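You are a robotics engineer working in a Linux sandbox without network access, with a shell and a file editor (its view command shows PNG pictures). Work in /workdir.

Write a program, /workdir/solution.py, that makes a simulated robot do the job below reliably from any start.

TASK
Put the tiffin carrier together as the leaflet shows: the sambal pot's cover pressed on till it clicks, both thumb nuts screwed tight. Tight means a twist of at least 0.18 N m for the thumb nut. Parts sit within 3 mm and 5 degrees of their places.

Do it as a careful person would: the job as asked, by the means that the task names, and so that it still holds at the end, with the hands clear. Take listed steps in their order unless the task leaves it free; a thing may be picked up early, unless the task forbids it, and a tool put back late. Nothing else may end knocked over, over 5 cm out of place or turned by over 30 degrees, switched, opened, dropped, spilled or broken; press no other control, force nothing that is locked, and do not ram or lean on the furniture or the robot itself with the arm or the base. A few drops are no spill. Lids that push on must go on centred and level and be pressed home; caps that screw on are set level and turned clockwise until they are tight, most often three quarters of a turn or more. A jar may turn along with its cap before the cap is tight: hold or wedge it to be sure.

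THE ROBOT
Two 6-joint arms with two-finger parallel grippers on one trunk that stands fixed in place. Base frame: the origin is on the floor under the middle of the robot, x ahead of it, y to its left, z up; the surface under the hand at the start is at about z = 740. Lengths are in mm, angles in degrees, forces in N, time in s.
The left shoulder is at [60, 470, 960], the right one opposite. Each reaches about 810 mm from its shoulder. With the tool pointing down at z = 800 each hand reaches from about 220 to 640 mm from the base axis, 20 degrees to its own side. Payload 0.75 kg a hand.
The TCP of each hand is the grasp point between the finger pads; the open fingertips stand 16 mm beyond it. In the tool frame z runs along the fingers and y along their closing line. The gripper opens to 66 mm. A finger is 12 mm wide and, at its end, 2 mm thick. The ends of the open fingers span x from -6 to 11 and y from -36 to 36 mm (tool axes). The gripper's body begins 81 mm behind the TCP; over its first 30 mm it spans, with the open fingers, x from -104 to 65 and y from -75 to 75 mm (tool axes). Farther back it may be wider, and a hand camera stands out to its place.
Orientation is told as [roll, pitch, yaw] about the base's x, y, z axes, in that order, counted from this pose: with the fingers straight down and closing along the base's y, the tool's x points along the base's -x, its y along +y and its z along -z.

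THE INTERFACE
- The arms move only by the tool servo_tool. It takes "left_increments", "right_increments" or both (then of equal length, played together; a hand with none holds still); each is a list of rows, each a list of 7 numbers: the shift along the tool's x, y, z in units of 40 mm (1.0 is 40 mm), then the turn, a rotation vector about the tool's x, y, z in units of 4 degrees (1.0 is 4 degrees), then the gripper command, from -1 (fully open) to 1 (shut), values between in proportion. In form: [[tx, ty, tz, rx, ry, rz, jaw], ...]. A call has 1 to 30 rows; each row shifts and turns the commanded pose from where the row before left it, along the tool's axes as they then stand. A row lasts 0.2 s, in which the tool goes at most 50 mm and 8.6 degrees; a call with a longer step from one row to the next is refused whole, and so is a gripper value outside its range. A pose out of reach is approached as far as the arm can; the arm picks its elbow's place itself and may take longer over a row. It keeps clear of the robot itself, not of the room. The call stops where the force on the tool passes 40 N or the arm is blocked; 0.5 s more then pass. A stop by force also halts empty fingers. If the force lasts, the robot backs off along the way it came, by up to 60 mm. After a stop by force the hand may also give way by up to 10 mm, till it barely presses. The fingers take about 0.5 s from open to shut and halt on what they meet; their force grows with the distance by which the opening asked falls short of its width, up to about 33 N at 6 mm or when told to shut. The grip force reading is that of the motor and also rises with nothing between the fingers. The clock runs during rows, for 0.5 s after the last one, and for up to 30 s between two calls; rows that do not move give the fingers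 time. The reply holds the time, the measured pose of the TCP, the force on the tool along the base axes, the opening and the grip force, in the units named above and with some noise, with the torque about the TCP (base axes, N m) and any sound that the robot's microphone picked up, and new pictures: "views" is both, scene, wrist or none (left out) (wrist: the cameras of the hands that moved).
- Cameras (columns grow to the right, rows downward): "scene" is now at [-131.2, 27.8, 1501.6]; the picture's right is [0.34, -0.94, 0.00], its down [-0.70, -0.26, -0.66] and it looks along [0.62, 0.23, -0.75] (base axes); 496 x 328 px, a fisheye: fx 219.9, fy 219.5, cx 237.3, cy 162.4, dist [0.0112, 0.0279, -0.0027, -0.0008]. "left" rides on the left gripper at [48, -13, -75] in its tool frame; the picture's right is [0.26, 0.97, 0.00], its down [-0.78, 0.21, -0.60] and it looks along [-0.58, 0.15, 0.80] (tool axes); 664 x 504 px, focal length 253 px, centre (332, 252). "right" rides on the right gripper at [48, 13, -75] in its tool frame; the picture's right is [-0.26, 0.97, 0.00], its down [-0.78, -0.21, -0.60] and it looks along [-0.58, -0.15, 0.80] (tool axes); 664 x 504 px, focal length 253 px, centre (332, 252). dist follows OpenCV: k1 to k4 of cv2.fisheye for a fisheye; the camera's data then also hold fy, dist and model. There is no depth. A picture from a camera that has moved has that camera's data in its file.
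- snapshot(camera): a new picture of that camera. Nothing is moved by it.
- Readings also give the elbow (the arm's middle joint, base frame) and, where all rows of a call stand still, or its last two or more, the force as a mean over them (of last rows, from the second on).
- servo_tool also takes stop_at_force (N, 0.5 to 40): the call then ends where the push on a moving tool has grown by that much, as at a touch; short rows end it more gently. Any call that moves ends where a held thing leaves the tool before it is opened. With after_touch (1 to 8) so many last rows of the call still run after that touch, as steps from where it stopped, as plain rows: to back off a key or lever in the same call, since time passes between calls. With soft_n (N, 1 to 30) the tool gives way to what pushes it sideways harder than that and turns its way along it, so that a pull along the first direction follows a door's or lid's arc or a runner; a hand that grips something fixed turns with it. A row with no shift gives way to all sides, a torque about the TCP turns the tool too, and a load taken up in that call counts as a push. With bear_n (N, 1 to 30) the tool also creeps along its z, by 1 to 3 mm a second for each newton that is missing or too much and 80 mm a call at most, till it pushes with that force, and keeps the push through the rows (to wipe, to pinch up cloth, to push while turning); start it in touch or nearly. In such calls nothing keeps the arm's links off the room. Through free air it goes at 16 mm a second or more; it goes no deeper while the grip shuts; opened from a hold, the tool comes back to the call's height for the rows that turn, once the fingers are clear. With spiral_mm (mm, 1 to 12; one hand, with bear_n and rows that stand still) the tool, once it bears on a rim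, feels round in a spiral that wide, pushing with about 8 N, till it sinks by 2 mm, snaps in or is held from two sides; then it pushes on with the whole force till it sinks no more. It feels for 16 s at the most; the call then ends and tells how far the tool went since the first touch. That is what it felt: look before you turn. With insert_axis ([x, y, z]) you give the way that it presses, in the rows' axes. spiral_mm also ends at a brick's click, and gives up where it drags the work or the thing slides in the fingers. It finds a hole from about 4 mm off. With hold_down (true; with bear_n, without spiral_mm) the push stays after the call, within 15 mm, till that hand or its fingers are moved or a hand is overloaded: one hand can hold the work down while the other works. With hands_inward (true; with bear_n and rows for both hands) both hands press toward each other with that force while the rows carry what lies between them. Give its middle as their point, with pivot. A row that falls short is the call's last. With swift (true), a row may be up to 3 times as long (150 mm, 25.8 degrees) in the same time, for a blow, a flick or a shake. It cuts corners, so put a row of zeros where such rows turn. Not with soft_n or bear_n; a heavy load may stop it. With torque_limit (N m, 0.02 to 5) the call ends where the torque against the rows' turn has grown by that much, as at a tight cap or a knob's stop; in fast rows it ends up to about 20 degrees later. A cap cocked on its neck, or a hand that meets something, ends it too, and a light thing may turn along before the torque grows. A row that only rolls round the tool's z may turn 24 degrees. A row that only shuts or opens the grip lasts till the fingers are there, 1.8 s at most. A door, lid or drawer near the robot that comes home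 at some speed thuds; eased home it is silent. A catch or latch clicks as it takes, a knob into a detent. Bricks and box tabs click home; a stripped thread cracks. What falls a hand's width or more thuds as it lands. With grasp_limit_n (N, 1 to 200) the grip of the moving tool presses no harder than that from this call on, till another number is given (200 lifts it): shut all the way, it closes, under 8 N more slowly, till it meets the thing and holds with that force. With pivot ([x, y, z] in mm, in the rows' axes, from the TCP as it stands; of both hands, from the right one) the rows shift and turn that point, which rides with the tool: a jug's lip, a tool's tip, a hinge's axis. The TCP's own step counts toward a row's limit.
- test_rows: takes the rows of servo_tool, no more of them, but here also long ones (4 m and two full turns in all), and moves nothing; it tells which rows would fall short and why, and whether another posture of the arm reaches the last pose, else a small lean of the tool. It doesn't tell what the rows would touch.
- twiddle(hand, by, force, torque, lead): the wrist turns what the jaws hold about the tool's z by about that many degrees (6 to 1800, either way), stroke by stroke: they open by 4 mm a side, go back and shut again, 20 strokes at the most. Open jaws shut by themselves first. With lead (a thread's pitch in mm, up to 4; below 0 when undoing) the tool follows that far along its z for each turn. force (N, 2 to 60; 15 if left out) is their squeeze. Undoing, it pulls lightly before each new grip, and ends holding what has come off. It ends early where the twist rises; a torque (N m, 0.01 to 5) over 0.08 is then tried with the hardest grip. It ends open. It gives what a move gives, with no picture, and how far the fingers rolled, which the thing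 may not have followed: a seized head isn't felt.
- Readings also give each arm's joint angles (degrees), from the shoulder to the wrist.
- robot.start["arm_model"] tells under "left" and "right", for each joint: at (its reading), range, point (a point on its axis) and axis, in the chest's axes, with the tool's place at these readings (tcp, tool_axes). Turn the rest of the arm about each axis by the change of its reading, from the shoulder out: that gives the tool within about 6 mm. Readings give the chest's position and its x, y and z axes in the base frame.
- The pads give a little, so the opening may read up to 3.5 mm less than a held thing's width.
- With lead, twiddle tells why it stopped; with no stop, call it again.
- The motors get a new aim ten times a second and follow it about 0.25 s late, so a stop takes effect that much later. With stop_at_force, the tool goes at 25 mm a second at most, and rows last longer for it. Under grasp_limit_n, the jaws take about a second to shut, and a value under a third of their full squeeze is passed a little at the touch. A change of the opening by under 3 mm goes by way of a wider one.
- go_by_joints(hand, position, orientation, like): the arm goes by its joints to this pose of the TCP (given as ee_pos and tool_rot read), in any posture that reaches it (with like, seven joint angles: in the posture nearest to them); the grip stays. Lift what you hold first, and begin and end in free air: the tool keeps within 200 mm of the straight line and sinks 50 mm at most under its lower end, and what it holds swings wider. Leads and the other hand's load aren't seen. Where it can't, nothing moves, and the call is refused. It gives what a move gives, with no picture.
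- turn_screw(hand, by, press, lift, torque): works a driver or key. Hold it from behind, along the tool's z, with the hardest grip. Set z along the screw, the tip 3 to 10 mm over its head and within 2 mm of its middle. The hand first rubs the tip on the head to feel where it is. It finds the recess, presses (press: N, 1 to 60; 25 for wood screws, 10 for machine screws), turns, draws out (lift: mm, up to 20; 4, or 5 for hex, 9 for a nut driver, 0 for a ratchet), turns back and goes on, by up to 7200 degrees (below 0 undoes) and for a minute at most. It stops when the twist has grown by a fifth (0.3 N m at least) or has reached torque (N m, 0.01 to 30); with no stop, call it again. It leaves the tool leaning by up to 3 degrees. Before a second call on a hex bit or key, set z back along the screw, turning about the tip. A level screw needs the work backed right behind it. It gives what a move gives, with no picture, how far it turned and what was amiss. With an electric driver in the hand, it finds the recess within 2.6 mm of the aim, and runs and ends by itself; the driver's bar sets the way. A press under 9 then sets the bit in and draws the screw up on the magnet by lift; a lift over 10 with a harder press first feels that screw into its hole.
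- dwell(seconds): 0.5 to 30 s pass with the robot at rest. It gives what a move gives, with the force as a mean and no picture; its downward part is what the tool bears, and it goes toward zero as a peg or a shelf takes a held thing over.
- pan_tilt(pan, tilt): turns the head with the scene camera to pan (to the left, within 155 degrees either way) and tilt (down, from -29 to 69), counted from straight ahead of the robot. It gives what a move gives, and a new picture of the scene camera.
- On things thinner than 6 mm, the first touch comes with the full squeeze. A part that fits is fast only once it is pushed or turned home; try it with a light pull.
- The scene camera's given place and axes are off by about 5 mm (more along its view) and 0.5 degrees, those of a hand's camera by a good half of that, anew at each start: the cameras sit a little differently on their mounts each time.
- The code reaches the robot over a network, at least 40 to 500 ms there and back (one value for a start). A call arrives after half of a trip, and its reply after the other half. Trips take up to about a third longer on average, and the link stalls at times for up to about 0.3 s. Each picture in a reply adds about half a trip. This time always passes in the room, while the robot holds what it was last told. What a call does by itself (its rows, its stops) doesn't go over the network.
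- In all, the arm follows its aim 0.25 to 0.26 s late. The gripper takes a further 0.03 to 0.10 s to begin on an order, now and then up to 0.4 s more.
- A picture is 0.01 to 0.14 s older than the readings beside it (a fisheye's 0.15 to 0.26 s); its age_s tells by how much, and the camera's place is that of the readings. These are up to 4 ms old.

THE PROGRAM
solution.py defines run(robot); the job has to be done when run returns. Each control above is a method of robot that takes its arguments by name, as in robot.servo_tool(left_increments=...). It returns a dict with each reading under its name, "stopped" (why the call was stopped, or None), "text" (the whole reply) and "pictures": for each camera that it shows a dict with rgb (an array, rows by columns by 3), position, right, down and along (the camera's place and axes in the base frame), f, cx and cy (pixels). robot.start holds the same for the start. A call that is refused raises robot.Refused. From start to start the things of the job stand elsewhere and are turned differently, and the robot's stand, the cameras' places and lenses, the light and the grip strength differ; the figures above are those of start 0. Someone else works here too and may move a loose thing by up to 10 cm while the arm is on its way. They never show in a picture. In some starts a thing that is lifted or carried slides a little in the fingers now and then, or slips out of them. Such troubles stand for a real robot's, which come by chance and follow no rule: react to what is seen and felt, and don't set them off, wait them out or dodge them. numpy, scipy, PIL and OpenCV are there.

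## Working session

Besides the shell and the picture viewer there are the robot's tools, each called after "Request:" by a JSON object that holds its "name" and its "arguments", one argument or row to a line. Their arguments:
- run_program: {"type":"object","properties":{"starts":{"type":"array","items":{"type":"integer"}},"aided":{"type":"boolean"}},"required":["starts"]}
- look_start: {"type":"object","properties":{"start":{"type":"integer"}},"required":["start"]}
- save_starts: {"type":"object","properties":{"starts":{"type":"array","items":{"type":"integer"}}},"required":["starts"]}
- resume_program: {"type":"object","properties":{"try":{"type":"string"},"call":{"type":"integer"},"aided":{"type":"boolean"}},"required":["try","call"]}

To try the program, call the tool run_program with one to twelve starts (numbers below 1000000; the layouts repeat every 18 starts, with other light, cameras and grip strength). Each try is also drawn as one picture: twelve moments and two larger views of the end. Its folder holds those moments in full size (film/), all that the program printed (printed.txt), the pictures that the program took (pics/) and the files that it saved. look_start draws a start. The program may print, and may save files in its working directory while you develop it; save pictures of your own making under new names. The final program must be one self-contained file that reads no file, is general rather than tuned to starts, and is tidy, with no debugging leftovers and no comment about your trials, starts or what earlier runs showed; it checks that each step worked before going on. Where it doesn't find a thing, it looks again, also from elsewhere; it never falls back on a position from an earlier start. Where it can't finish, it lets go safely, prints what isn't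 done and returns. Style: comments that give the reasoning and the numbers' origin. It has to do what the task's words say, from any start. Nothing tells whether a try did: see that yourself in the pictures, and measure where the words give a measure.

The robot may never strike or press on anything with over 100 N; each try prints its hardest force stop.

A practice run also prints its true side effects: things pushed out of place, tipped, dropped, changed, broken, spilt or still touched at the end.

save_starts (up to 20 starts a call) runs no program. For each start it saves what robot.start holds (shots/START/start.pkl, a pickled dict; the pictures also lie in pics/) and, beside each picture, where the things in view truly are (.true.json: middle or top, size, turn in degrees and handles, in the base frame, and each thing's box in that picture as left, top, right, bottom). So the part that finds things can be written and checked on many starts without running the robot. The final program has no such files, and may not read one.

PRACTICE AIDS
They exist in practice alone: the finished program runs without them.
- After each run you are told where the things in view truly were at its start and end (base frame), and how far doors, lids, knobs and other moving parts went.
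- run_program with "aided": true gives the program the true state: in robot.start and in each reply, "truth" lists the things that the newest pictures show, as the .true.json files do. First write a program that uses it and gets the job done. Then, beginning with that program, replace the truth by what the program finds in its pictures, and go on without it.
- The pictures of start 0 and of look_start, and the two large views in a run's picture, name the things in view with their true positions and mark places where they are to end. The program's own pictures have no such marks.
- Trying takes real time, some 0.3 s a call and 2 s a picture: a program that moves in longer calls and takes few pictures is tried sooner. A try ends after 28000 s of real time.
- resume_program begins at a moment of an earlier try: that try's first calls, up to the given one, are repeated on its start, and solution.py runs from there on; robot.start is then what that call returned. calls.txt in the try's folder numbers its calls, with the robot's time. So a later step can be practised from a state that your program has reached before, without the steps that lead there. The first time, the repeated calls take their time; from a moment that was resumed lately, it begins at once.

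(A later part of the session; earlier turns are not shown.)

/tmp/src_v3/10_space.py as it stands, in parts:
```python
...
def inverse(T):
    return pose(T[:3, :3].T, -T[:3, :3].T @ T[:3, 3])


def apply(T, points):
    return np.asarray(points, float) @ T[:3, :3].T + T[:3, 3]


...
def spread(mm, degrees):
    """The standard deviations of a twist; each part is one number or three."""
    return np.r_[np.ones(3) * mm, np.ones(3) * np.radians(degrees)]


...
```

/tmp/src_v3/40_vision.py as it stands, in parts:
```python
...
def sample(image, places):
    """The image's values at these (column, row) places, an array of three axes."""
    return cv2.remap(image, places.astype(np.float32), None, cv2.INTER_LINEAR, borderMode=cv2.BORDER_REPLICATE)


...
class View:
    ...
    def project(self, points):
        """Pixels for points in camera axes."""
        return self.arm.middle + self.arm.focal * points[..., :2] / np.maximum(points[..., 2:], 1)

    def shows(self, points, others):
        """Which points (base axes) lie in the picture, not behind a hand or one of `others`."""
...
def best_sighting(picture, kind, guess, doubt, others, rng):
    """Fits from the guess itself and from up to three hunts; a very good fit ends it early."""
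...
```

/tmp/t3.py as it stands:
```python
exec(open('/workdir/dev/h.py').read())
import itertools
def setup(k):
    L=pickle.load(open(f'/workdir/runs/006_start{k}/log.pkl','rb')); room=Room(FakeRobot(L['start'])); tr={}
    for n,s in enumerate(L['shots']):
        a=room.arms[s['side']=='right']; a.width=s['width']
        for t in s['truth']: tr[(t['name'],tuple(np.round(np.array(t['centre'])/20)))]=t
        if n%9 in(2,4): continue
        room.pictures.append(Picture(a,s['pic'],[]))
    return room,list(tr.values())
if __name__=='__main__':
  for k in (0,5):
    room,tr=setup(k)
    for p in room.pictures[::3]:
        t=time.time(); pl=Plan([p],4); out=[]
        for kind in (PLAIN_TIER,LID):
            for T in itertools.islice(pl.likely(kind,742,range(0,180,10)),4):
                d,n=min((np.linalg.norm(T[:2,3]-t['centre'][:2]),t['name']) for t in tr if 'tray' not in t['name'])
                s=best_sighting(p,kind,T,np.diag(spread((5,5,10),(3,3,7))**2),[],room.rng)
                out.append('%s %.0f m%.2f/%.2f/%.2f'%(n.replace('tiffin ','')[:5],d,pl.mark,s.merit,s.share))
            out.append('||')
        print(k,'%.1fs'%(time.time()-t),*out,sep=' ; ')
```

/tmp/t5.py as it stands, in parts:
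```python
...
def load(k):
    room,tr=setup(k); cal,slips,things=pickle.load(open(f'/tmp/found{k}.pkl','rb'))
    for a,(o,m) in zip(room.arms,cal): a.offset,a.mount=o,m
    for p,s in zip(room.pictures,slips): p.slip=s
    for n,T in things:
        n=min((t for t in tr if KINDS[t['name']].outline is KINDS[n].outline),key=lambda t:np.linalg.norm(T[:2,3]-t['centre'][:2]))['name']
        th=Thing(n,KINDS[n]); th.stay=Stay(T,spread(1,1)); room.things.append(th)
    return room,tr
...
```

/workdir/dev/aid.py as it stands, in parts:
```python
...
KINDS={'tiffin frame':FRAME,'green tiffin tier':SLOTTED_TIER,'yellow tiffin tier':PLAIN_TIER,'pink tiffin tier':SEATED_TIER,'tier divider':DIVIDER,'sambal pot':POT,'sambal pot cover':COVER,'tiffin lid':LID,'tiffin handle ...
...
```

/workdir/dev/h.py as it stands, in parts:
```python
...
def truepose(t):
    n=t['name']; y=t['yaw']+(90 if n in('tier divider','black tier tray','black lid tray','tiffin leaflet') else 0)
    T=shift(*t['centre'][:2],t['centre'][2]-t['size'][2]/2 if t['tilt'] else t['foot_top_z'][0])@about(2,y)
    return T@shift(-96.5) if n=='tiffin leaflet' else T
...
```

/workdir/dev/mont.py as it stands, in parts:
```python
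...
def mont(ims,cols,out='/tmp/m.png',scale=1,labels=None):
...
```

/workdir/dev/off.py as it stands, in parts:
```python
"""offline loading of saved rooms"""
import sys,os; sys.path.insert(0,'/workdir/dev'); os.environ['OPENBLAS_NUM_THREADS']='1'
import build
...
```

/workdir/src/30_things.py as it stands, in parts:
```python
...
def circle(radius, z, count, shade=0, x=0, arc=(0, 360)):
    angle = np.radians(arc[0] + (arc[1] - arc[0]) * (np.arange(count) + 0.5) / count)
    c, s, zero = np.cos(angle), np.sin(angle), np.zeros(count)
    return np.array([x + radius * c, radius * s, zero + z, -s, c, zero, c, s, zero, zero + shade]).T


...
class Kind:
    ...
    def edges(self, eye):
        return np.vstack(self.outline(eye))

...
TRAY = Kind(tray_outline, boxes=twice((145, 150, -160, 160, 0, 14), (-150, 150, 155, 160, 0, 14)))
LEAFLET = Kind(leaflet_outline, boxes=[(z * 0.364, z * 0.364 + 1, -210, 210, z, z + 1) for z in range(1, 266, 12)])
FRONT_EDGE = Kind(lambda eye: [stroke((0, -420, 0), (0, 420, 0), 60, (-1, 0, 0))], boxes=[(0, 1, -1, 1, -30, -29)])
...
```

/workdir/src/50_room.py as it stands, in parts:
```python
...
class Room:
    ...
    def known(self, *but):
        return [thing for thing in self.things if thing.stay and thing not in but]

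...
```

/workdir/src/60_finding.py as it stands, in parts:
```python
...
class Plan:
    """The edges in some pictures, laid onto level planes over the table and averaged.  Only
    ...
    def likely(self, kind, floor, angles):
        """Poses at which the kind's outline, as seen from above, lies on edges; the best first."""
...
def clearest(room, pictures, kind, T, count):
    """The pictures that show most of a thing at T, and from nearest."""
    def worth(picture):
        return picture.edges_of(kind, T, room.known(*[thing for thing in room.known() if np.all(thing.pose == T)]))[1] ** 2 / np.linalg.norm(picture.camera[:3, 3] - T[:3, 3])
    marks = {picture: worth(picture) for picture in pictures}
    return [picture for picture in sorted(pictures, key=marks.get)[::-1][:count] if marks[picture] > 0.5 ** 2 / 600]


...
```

```bash
cd /workdir; cat > /tmp/t6.py <<'EOF'
import os; os.environ['OPENBLAS_NUM_THREADS']='1'
exec(open('/tmp/t5.py').read()); ims=[]
for k in map(int,sys.argv[1].split(',')):
    room,tr=load(k); plan=Plan(room.pictures,3); t=time.time(); print(k)
    im=np.zeros(PLAN.shape[:2]+(3,)); W=1e-6
    for p in room.pictures:
        P=np.dstack([PLAN,np.full(PLAN.shape[:2],740)]); l=apply(inverse(p.camera),P); w=cv2.resize(np.float32(p.shows(P[::4,::4].reshape(-1,3),[]).reshape(P[::4,::4].shape[:2])),P.shape[1::-1])*(300/np.linalg.norm(l,axis=2))**6
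        im+=sample(p.image,p.project(l))*w[...,None]; W=W+w
    im=np.clip(im/W[...,None],0,255).astype(np.uint8)
    for kind,ang,n in ((TRAY,np.arange(-24,24,1.5),3),(LEAFLET,np.arange(-15,15,1.),6),(FRONT_EDGE,np.arange(-15,15,.5),4)):
        out=[]
        for i,T in enumerate(itertools.islice(plan.likely(kind,740,ang),n)):
            e=[apply(inverse(truepose(t)),T[:3,3])[:2] for t in tr if KINDS[t['name']] is kind] or [T[:2,3]]
            V=clearest(room,room.pictures,kind,T,3)
            m=[best_sighting(p,kind,T,np.diag(spread((4,20 if kind is LEAFLET else 4,1),(.5,.5,1))**2),room.known(),room.rng).merit for p in V] if kind is LEAFLET else [0]
            out.append('%s %.2f %.2f'%(min(e,key=np.linalg.norm).round(),plan.mark,np.mean(m or [0])))
            if i<1+(kind is TRAY):
                for x in (apply(T,kind.edges(np.array([0,0,1e5]))[:,:3])[:,:2]-PLAN[0,0])/CELL: cv2.circle(im,(int(x[1]),int(x[0])),1,(0,255,255),-1)
        print('  ',' | '.join(out))
    ims.append(im[::-1,::-1])
mont(ims,3,out=sys.argv[2])
EOF
python3 /tmp/t6.py 0,1,2,3,4,5 /tmp/m.png > /tmp/a.txt 2>&1 & python3 /tmp/t6.py 6,7,8,9,10,11 /tmp/m2.png > /tmp/b.txt 2>&1; wait; cat /tmp/a.txt /tmp/b.txt | sed 's/\[ */[/g; s/  */ /g; s/\.\]/]/g; s/\. / /g'; python3 -c "
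import cv2,numpy as np; cv2.imwrite('/tmp/m.png',np.vstack([cv2.imread('/tmp/m.png'),cv2.imread('/tmp/m2.png')]))"
```

```text
0
 [-10 -2] 0.71 0.00 | [-5 -6] 0.59 0.00 | [20 292] 0.46 0.00
 [-4 -8] 0.88 0.82 | [-4 60] 0.76 0.69 | [-4 -75] 0.72 0.77 | [-1 130] 0.66 0.56 | [-341 -342] 0.66 0.42 | [-341 -275] 0.63 0.35
 [268 -72] 0.59 0.00 | [268 -45] 0.58 0.00 | [268 -58] 0.58 0.00 | [268 -112] 0.58 0.00
1
 [-12 2] 0.72 0.00 | [-5 -1] 0.69 0.00 | [5 -262] 0.40 0.00
 [-4 -5] 0.84 0.80 | [-4 62] 0.73 0.72 | [-6 -72] 0.72 0.75 | [-11 132] 0.66 0.33 | [-38 -348] 0.66 0.57 | [-11 228] 0.61 0.25
 [212 -225] 0.57 0.00 | [620 168] 0.57 0.00 | [212 -238] 0.57 0.00 | [212 -248] 0.57 0.00
2
 [-4 0] 0.75 0.00 | [1 -2] 0.62 0.00 | [-3 -207] 0.43 0.00
 [1 -4] 0.90 0.82 | [1 63] 0.80 0.78 | [-1 -72] 0.79 0.76 | [1 -152] 0.72 0.54 | [0 131] 0.69 0.56 | [-58 -316] 0.68 0.58
 [690 -112] 0.61 0.00 | [692 -128] 0.60 0.00 | [690 -100] 0.60 0.00 | [680 38] 0.60 0.00
3
 [-7 -1] 0.75 0.00 | [-2 -5] 0.68 0.00 | [35 290] 0.37 0.00
 [-0 -6] 0.85 0.71 | [-1 61] 0.75 0.72 | [-2 -74] 0.74 0.72 | [-39 -419] 0.70 0.58 | [-2 129] 0.67 0.63 | [-40 -351] 0.66 0.60
 [620 -225] 0.60 0.00 | [645 198] 0.60 0.00 | [622 -198] 0.59 0.00 | [622 -210] 0.59 0.00
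4
 [-5 1] 0.72 0.00 | [-6 1] 0.65 0.00 | [-18 -270] 0.40 0.00
 [0 1] 0.83 0.81 | [-1 69] 0.75 0.76 | [-1 -66] 0.75 0.76 | [-17 -159] 0.72 0.46 | [-35 286] 0.69 0.65 | [-18 -227] 0.67 0.51
 [625 -68] 0.61 0.00 | [625 -58] 0.61 0.00 | [628 -12] 0.60 0.00 | [628 0] 0.60 0.00
5
 [-2 5] 0.68 0.00 | [-7 2] 0.58 0.00 | [-10 -241] 0.41 0.00
 [-2 2] 0.83 0.71 | [0 -65] 0.73 0.68 | [-2 70] 0.72 0.67 | [-54 -215] 0.70 0.51 | [-50 -282] 0.68 0.56 | [0 -132] 0.66 0.59
 [630 -88] 0.57 0.00 | [630 -98] 0.57 0.00 | [630 -75] 0.57 0.00 | [630 -60] 0.56 0.00
6
 [-3 4] 0.71 0.00 | [-4 3] 0.64 0.00 | [-66 9] 0.36 0.00
 [-1 3] 0.86 0.81 | [-0 -65] 0.77 0.69 | [-0 70] 0.76 0.77 | [-30 -194] 0.69 0.28 | [-30 248] 0.68 0.57 | [-1 -132] 0.68 0.61
 [605 -238] 0.59 0.00 | [605 -228] 0.59 0.00 | [602 -262] 0.59 0.00 | [602 -250] 0.58 0.00
7
 [-3 4] 0.72 0.00 | [2 -1] 0.60 0.00 | [1 -166] 0.40 0.00
 [3 -2] 0.91 0.86 | [3 -70] 0.79 0.77 | [3 65] 0.79 0.81 | [-44 -422] 0.71 0.62 | [-20 -188] 0.70 0.19 | [-40 -338] 0.69 0.62
 [660 -168] 0.61 0.00 | [658 -180] 0.60 0.00 | [660 -152] 0.60 0.00 | [658 -195] 0.60 0.00
8
 [3 2] 0.68 0.00 | [1 1] 0.65 0.00 | [-3 -167] 0.41 0.00
 [5 1] 0.87 0.77 | [5 -66] 0.77 0.70 | [5 68] 0.75 0.72 | [5 -134] 0.68 0.52 | [-40 -342] 0.65 0.51 | [5 136] 0.65 0.55
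 [638 215] 0.57 0.00 | [638 185] 0.56 0.00 | [638 142] 0.56 0.00 | [638 115] 0.56 0.00
9
 [-1 1] 0.70 0.00 | [2 7] 0.70 0.00 | [1 -168] 0.43 0.00
 [2 7] 0.82 0.74 | [2 79] 0.74 0.70 | [3 -61] 0.70 0.70 | [-32 267] 0.68 0.48 | [-25 334] 0.65 0.55 | [2 149] 0.65 0.47
 [535 -38] 0.58 0.00 | [535 -28] 0.58 0.00 | [565 190] 0.58 0.00 | [535 -48] 0.58 0.00
10
 [5 5] 0.71 0.00 | [2 1] 0.65 0.00 | [8 -202] 0.45 0.00
 [6 2] 0.86 0.80 | [9 -65] 0.76 0.69 | [6 70] 0.75 0.74 | [-8 -130] 0.67 0.21 | [-21 -335] 0.66 0.58 | [6 138] 0.64 0.57
 [610 232] 0.58 0.00 | [610 242] 0.58 0.00 | [610 222] 0.58 0.00 | [612 208] 0.58 0.00
11
 [3 2] 0.71 0.00 | [5 0] 0.67 0.00 | [-3 -188] 0.42 0.00
 [8 -0] 0.86 0.71 | [8 67] 0.78 0.64 | [8 -68] 0.77 0.66 | [8 -136] 0.70 0.57 | [-4 140] 0.70 0.24 | [-7 207] 0.67 0.18
 [610 18] 0.61 0.00 | [610 30] 0.61 0.00 | [610 45] 0.61 0.00 | [622 -150] 0.61 0.00
```

View /tmp/m.png

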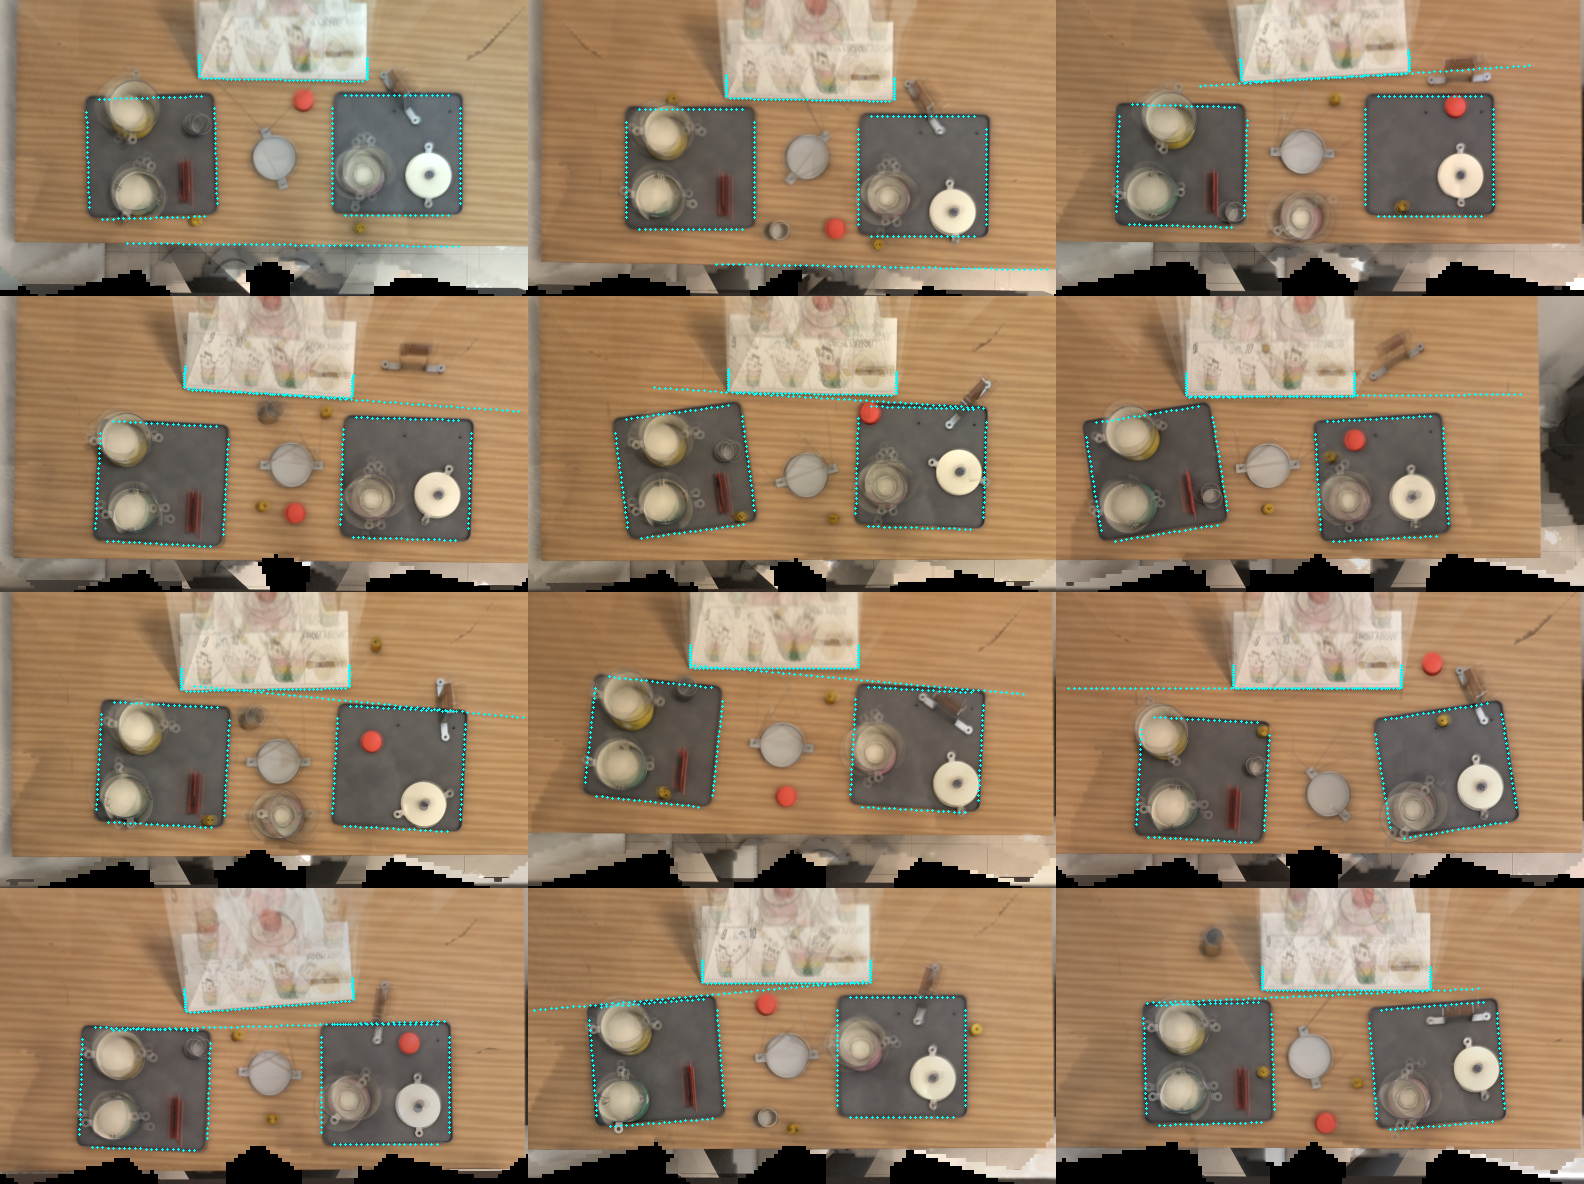

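```bash
cd /workdir; ls; wc -l src/*.py dev/*.py; cat src/10_space.py src/20_arm.py
```

```text
dev
pics
runs
shots
solution.py
src
start0
tl.py
   129 src/10_space.py
   190 src/20_arm.py
   285 src/30_things.py
   301 src/40_vision.py
   289 src/50_room.py
   117 src/60_finding.py
   247 src/70_handling.py
   248 src/80_job.py
    90 dev/aid.py
    34 dev/base.py
     6 dev/build.py
    34 dev/cal.py
    49 dev/dry.py
    42 dev/fit.py
   115 dev/geo.py
    55 dev/h.py
    53 dev/kin.py
    34 dev/mods.py
    21 dev/mont.py
    14 dev/off.py
    26 dev/probe1.py
    13 dev/probe2.py
    27 dev/probe3.py
    43 dev/probe4.py
    20 dev/probe5.py
    32 dev/probe6.py
    17 dev/probe7.py
     4 dev/show.py
    26 dev/zoom.py
  2561 total
import functools
import itertools
import re

import cv2
import numpy as np
from scipy.linalg import block_diag, cho_factor, cho_solve
from scipy.spatial import cKDTree
from scipy.spatial.distance import cdist
from scipy.spatial.transform import Rotation

# ----------------------------------------------------------------------------
# Poses: 4 x 4 matrices, mm.  A twist is a shift (mm) and a rotation vector (rad).
# ----------------------------------------------------------------------------


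class Trouble(Exception):
    """A step did not work out; the text says what was seen or felt."""


def pose(turn=np.eye(3), place=(0, 0, 0)):
    T = np.eye(4)
    T[:3, :3], T[:3, 3] = turn, place
    return T


def shift(x=0, y=0, z=0):
    return pose(place=(x, y, z))


def about(axis, degrees):
    """A turn about axis 0, 1 or 2 (x, y or z)."""
    c, s = np.cos(np.radians(degrees)), np.sin(np.radians(degrees))
    i, j = (axis + 1) % 3, (axis + 2) % 3
    T = np.eye(4)
    T[i, i], T[i, j], T[j, i], T[j, j] = c, -s, s, c
    return T


def inverse(T):
    return pose(T[:3, :3].T, -T[:3, :3].T @ T[:3, 3])


def apply(T, points):
    return np.asarray(points, float) @ T[:3, :3].T + T[:3, 3]


def from_twist(twist):
    return pose(cv2.Rodrigues(np.array(twist[3:], float))[0], twist[:3])


def to_twist(T):
    return np.r_[T[:3, 3], Rotation.from_matrix(T[:3, :3]).as_rotvec()]


def adjoint(T):
    """Carries a small twist from T's own axes to those that T is given in."""
    R, (x, y, z) = T[:3, :3], T[:3, 3]
    A = np.zeros((6, 6))
    A[:3, :3] = A[3:, 3:] = R
    A[:3, 3:] = np.array([[0, -z, y], [z, 0, -x], [-y, x, 0]]) @ R
    return A


def spread(mm, degrees):
    """The standard deviations of a twist; each part is one number or three."""
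    return np.r_[np.ones(3) * mm, np.ones(3) * np.radians(degrees)]


def heading(T):
    return np.degrees(np.arctan2(T[1, 0] - T[0, 1], T[0, 0] + T[1, 1]))


def tilt(T):
    """The angle between T's z and the vertical, up or down."""
    return np.degrees(np.arccos(min(abs(T[2, 2]), 1)))


def level(T):
    return shift(*T[:3, 3]) @ about(2, heading(T))


def unit(v):
    return v / (np.linalg.norm(v, axis=-1, keepdims=True) + 1e-12)


# ----------------------------------------------------------------------------
# The arms' kinematics.  Link lengths and ranges are those of robot.start's
# arm model; joints turn about z, y, y, x, y, x of the link before them.
# ----------------------------------------------------------------------------

AXES = (2, 1, 1, 0, 1, 0)
UPPER_ARM, FOREARM, HAND = np.array([59.55, 0, 300]), 300.0, 199.74
LINKS = [shift(), shift(*UPPER_ARM), shift(FOREARM), shift(), shift(), shift(HAND) @ about(1, 90)]
# The wrist stays bent one way, off its singular straight posture, and the
# elbow stays 14 degrees short of straight, so that corrections have room.
JOINT_RANGE = np.array([[-130, 130], [-70, 68], [-65, 80], [-110, 110], [12, 120], [-170, 170]])
DOWN = about(1, 180)  # the tool at roll, pitch, yaw = 0


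def joint_frames(shoulder, q):
    """The frame of each joint, and last that of the TCP."""
    frames, T = [], shift(*shoulder)
    for axis, angle, link in zip(AXES, q, LINKS):
        frames.append(T @ about(axis, angle))
        T = frames[-1] @ link
    return frames + [T]


def joints_for(shoulder, T):
    """The joint angles that give the TCP this pose, elbow up; None if too far."""
    x, y, z = T[:3, 3] - HAND * T[:3, 2] - shoulder
    upper, far = np.linalg.norm(UPPER_ARM), np.linalg.norm([x, y, z])
    if not 50 < far < upper + FOREARM:
        return None
    crook = np.arctan2(UPPER_ARM[0], UPPER_ARM[2])
    rise = np.arcsin(z / far) + np.arccos((upper ** 2 + far ** 2 - FOREARM ** 2) / (2 * upper * far))
    elbow = np.arccos((upper ** 2 + FOREARM ** 2 - far ** 2) / (2 * upper * FOREARM))
    q = np.degrees([np.arctan2(y, x), np.pi / 2 - rise - crook, np.pi / 2 + crook - elbow])
    M = (about(2, q[0]) @ about(1, q[1] + q[2])).T[:3, :3] @ T[:3, :3] @ about(1, -90)[:3, :3]
    wrist = np.arctan2(M[1, 0], -M[2, 0]), np.arccos(np.clip(M[0, 0], -1, 1)), np.arctan2(M[0, 1], M[0, 2])
    return np.r_[q, np.degrees(wrist)]


def jacobian(shoulder, q):
    """The twist, in base axes about the base's origin, for a degree of each joint."""
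    frames = np.array(joint_frames(shoulder, q)[:6])
    axes = frames[range(6), :3, AXES]
    return np.radians(np.c_[np.cross(frames[:, :3, 3], axes), axes].T)


# ----------------------------------------------------------------------------
# Moving an arm
# ----------------------------------------------------------------------------

OPEN = 66.0
# A moving joint trails its command by this many degrees (its friction over its
# stiffness), and gravity pulls the shoulder and elbow down by the second set.
# Both were measured by driving each joint to and fro.
DEAD_BAND = np.array([0.23, 0.7, 0.38, 0.12, 0.1, 0.36])
SAG = np.array([0, -0.9, -0.55, 0, 0, 0])
STIFFNESS = np.radians([43, 265, 227, 10.4, 37, 10.4])   # N m for a degree, from the force readings against the lag


class Arm:
    """One arm.  All poses and joint angles are true ones: readings plus `offset`."""

    def __init__(self, robot, side):
        self.robot, self.side = robot, side
        self.sign = 1 if side == "left" else -1
        self.shoulder = np.array([60.0, 470.0 * self.sign, 960.0])
        self.offset = np.zeros(6)      # true minus read joint angles, found by Adjustment
        self.sag = SAG.copy()          # command minus reading in the middle of the dead band
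        self.opening = OPEN            # as commanded
        self.held = self.grip = None   # the thing in the hand and its pose in tool axes
        self.other, self.heard = None, []
        self.take_reading(robot.start)
        self.command = self.reading.copy()
        picture = robot.start["pictures"][side]
        self.focal, self.size = picture["f"], np.array(np.shape(picture["rgb"])[1::-1])
        self.middle = np.array([picture["cx"], picture["cy"]]) - 0.5  # as a pixel's index
        self.told_mount = inverse(self.tcp_at(self.reading)) @ camera_pose(picture)
        self.mount = self.told_mount.copy()

    def take_reading(self, reply):
        turn = Rotation.from_euler("xyz", reply[self.side + "_tool_rot"], degrees=True).as_matrix()
        self.reading = joints_for(self.shoulder, pose(turn, reply[self.side + "_ee_pos"]) @ DOWN)
        self.width = reply[self.side + "_grip_width"]
        self.reply = reply

    @property
    def q(self):
        return self.reading + self.offset

    @property
    def tcp(self):
        return self.tcp_at(self.q)

    def tcp_at(self, q):
        return joint_frames(self.shoulder, q)[-1]

    def reach(self, T, spare=0):
        """The joint angles for this pose if they lie `spare` degrees within range."""
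        q = joints_for(self.shoulder, T)
        if q is not None and np.all(np.abs(q - self.offset - JOINT_RANGE.mean(1)) < np.ptp(JOINT_RANGE, axis=1) / 2 - spare):
            return q
        return None

    def anchor(self):
        """Rows are steps from the robot's own aim.  Only this call tells where that aim is."""
        self.command = self.reading + self.sag
        T = self.tcp_at(self.command)
        angles = Rotation.from_matrix((T @ DOWN)[:3, :3]).as_euler("xyz", degrees=True)
        self.take_reading(self.robot.go_by_joints(hand=self.side, position=T[:3, 3].tolist(), orientation=angles.tolist(),
                                                  like=list(self.reply[self.side + "_joint angles"])))

    def send(self, rows, **options):
        """Plays rows, each a twist and the fingers' opening."""
        rows = [[*map(float, twist / spread(40, 4)), 1 - 2 * opening / OPEN] for twist, opening in rows]
        for first in range(0, len(rows), 30):
            reply = self.robot.servo_tool(**{self.side + "_increments": rows[first:first + 30]}, **options)
            self.take_reading(reply)
            self.other.take_reading(reply)
            self.heard += re.findall("heard: (.*)", reply["text"])
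            if reply["stopped"] or "out of reach" in reply["text"]:
                self.anchor()
                raise Trouble(f"the {self.side} arm was stopped: {reply['stopped'] or 'it fell short'}")

    def play(self, commands, rest=0):
        """Sends joint commands as rows of a length that is allowed, and `rest` rows that stand still."""
        steps = []
        for a, b in zip([self.command, *commands], commands):
            twist = to_twist(inverse(self.tcp_at(a)) @ self.tcp_at(b))
            count = int(max(np.linalg.norm(twist[:3]) / 45, np.degrees(np.linalg.norm(twist[3:])) / 8)) + 1
            poses = [self.tcp_at(c) for c in np.linspace(a, b, count + 1)]
            steps += [to_twist(inverse(u) @ v) for u, v in zip(poses, poses[1:])]
        self.send([(step, self.opening) for step in steps + [np.zeros(6)] * rest])
        if len(commands):
            self.command = commands[-1]

    def wind(self, *moves):
        """Each move sets the fingers' opening and then sends the last joint to an angle; a
        greater one is clockwise.  The arm follows a row late, so the fingers wait for a row
        that stands still."""
        rows = []
        for self.opening, angle in moves:
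            degrees = angle - self.command[5]
            count = int(abs(degrees) / 23) + 1
            rows += [(spread(0, (0, 0, turn)), self.opening) for turn in [0, *[degrees / count] * count, 0]]
            self.command = np.r_[self.command[:5], angle]
        self.send(rows)

    @property
    def twist(self):
        """The N m with which the last joint turns clockwise, its own friction included."""
        return -self.tcp_at(self.reading)[:3, 2] @ self.reply[self.side + "_ft_torque"]

    def follow(self, way, pace=30, touching=False):
        """Goes through these joint angles, at most `pace` mm and a fifth as many degrees a row.

        A joint that is to turn is led by its dead band, so that it starts at once and
        ends on the spot; one that is to stay is put in the band's middle, where the
        noise of its aim does not stir it.  In free air the lag that is left shows the sag."""
        commands = []
        for a, b in zip([self.q, *way], way):
            sense = np.sign(b - a) * (np.abs(b - a) > 0.02)
            probes = [self.tcp_at(a + (b - a) * t) for t in np.linspace(0, 1, 7)]
            size = np.max([np.linalg.norm(to_twist(inverse(u) @ v).reshape(2, 3), axis=1)
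                           for u, v in zip(probes, probes[1:])], axis=0) * 6
            count = int(max(size[0], 5 * np.degrees(size[1])) / pace) + 1
            commands += [a + (b - a) * (k + 1) / count - self.offset + self.sag + DEAD_BAND * sense for k in range(count)]
        self.play(commands, rest=1)
        if not touching:
            lag = self.command - self.reading - self.sag - DEAD_BAND * sense
            self.sag = self.sag + 0.5 * np.abs(sense) * np.clip(lag, -1, 1)

    def go(self, way):
        """Goes through these joint angles and stops at each, so that no corner is cut."""
        for q in way:
            if np.abs(q - self.q).max() > 0.3:
                self.follow([q])

    def miss(self, goal, point=(0, 0, 0)):
        """How far a point of the tool is from its place at the goal, and the turn left."""
        now = self.tcp
        return np.r_[apply(goal, point) - apply(now, point), to_twist(goal @ inverse(now))[3:]]

    def line(self, start, goal, step=15):
        """Joint angles along the straight way between two poses; None if out of reach."""
        twist = to_twist(inverse(start) @ goal)
        count = int(np.linalg.norm(twist[:3]) / step) + 1
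        way = [joints_for(self.shoulder, start @ from_twist(twist * (k + 1) / count)) for k in range(count)]
        return None if any(q is None for q in way) else np.array(way)

    def steer(self, goal, point=(0, 0, 0), pace=15, touching=False):
        """One straight move to the goal.

        The three big joints stick and cannot be turned by a hair.  Where that would
        be needed they stay, and the wrist, which follows better, brings `point`
        (tool axes) to its place sideways and sets the heading."""
        way = self.line(self.tcp, goal)
        if way is None:
            raise Trouble(f"a place is out of the {self.side} arm's reach")
        turn = way[-1] - self.q
        change = np.where((np.abs(turn) < [0.1, 0.2, 0.25, 0, 0, 0]), -turn, 0)
        J = (adjoint(shift(*-apply(goal, point))) @ jacobian(self.shoulder, way[-1]))[[0, 1, 5]] * [[1], [1], [100]]
        change[3:] = -np.linalg.solve(J[:, 3:].T @ J[:, 3:] + 0.02 * np.eye(3), J[:, 3:].T @ J @ change)
        self.follow(list(way + change * (np.arange(len(way))[:, None] + 1) / len(way)), pace, touching)

    def settle(self, goal, point=(0, 0, 0), within=0.5, height=2.0, touching=False):
        """Steers till the point is `within` so many mm sideways and `height` in height.
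        A move scatters by about 0.8 mm sideways and 2.5 mm in height, so this takes a few."""
        for _ in range(10):
            miss = self.miss(goal, point)
            if max(np.hypot(*miss[:2]), 60 * abs(miss[5]), 25 * np.hypot(*miss[3:5])) < within and abs(miss[2]) < height:
                return
            self.steer(goal, point, touching=touching)

    def drop_of(self, mm, point):
        """The turn of the shoulder alone that lowers a point of the tool by so many mm."""
        reach = np.hypot(*(apply(self.tcp, point) - self.shoulder)[:2])
        return np.array([0, np.degrees(mm / reach), 0, 0, 0, 0])

    def push(self, newtons, point):
        """Presses straight down with a point of the tool that is in touch.  Each joint is
        sent ahead by what it yields under that load, so nothing is pushed sideways."""
        levers = np.degrees(adjoint(shift(*-apply(self.tcp, point))) @ jacobian(self.shoulder, self.q))[2] / 1000
        lead = -newtons * levers / STIFFNESS
        lead += np.clip(lead, -DEAD_BAND, DEAD_BAND)
        self.play(list(np.linspace(self.command, self.reading + self.sag + lead, 5)[1:]), rest=2)

    def set_opening(self, opening):
        self.opening = float(np.clip(opening, 0, OPEN))
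        self.play([], rest=3)


def camera_pose(picture):
    u, _, v = np.linalg.svd(np.transpose([picture["right"], picture["down"], picture["along"]]))
    return pose(u @ v, picture["position"])
```

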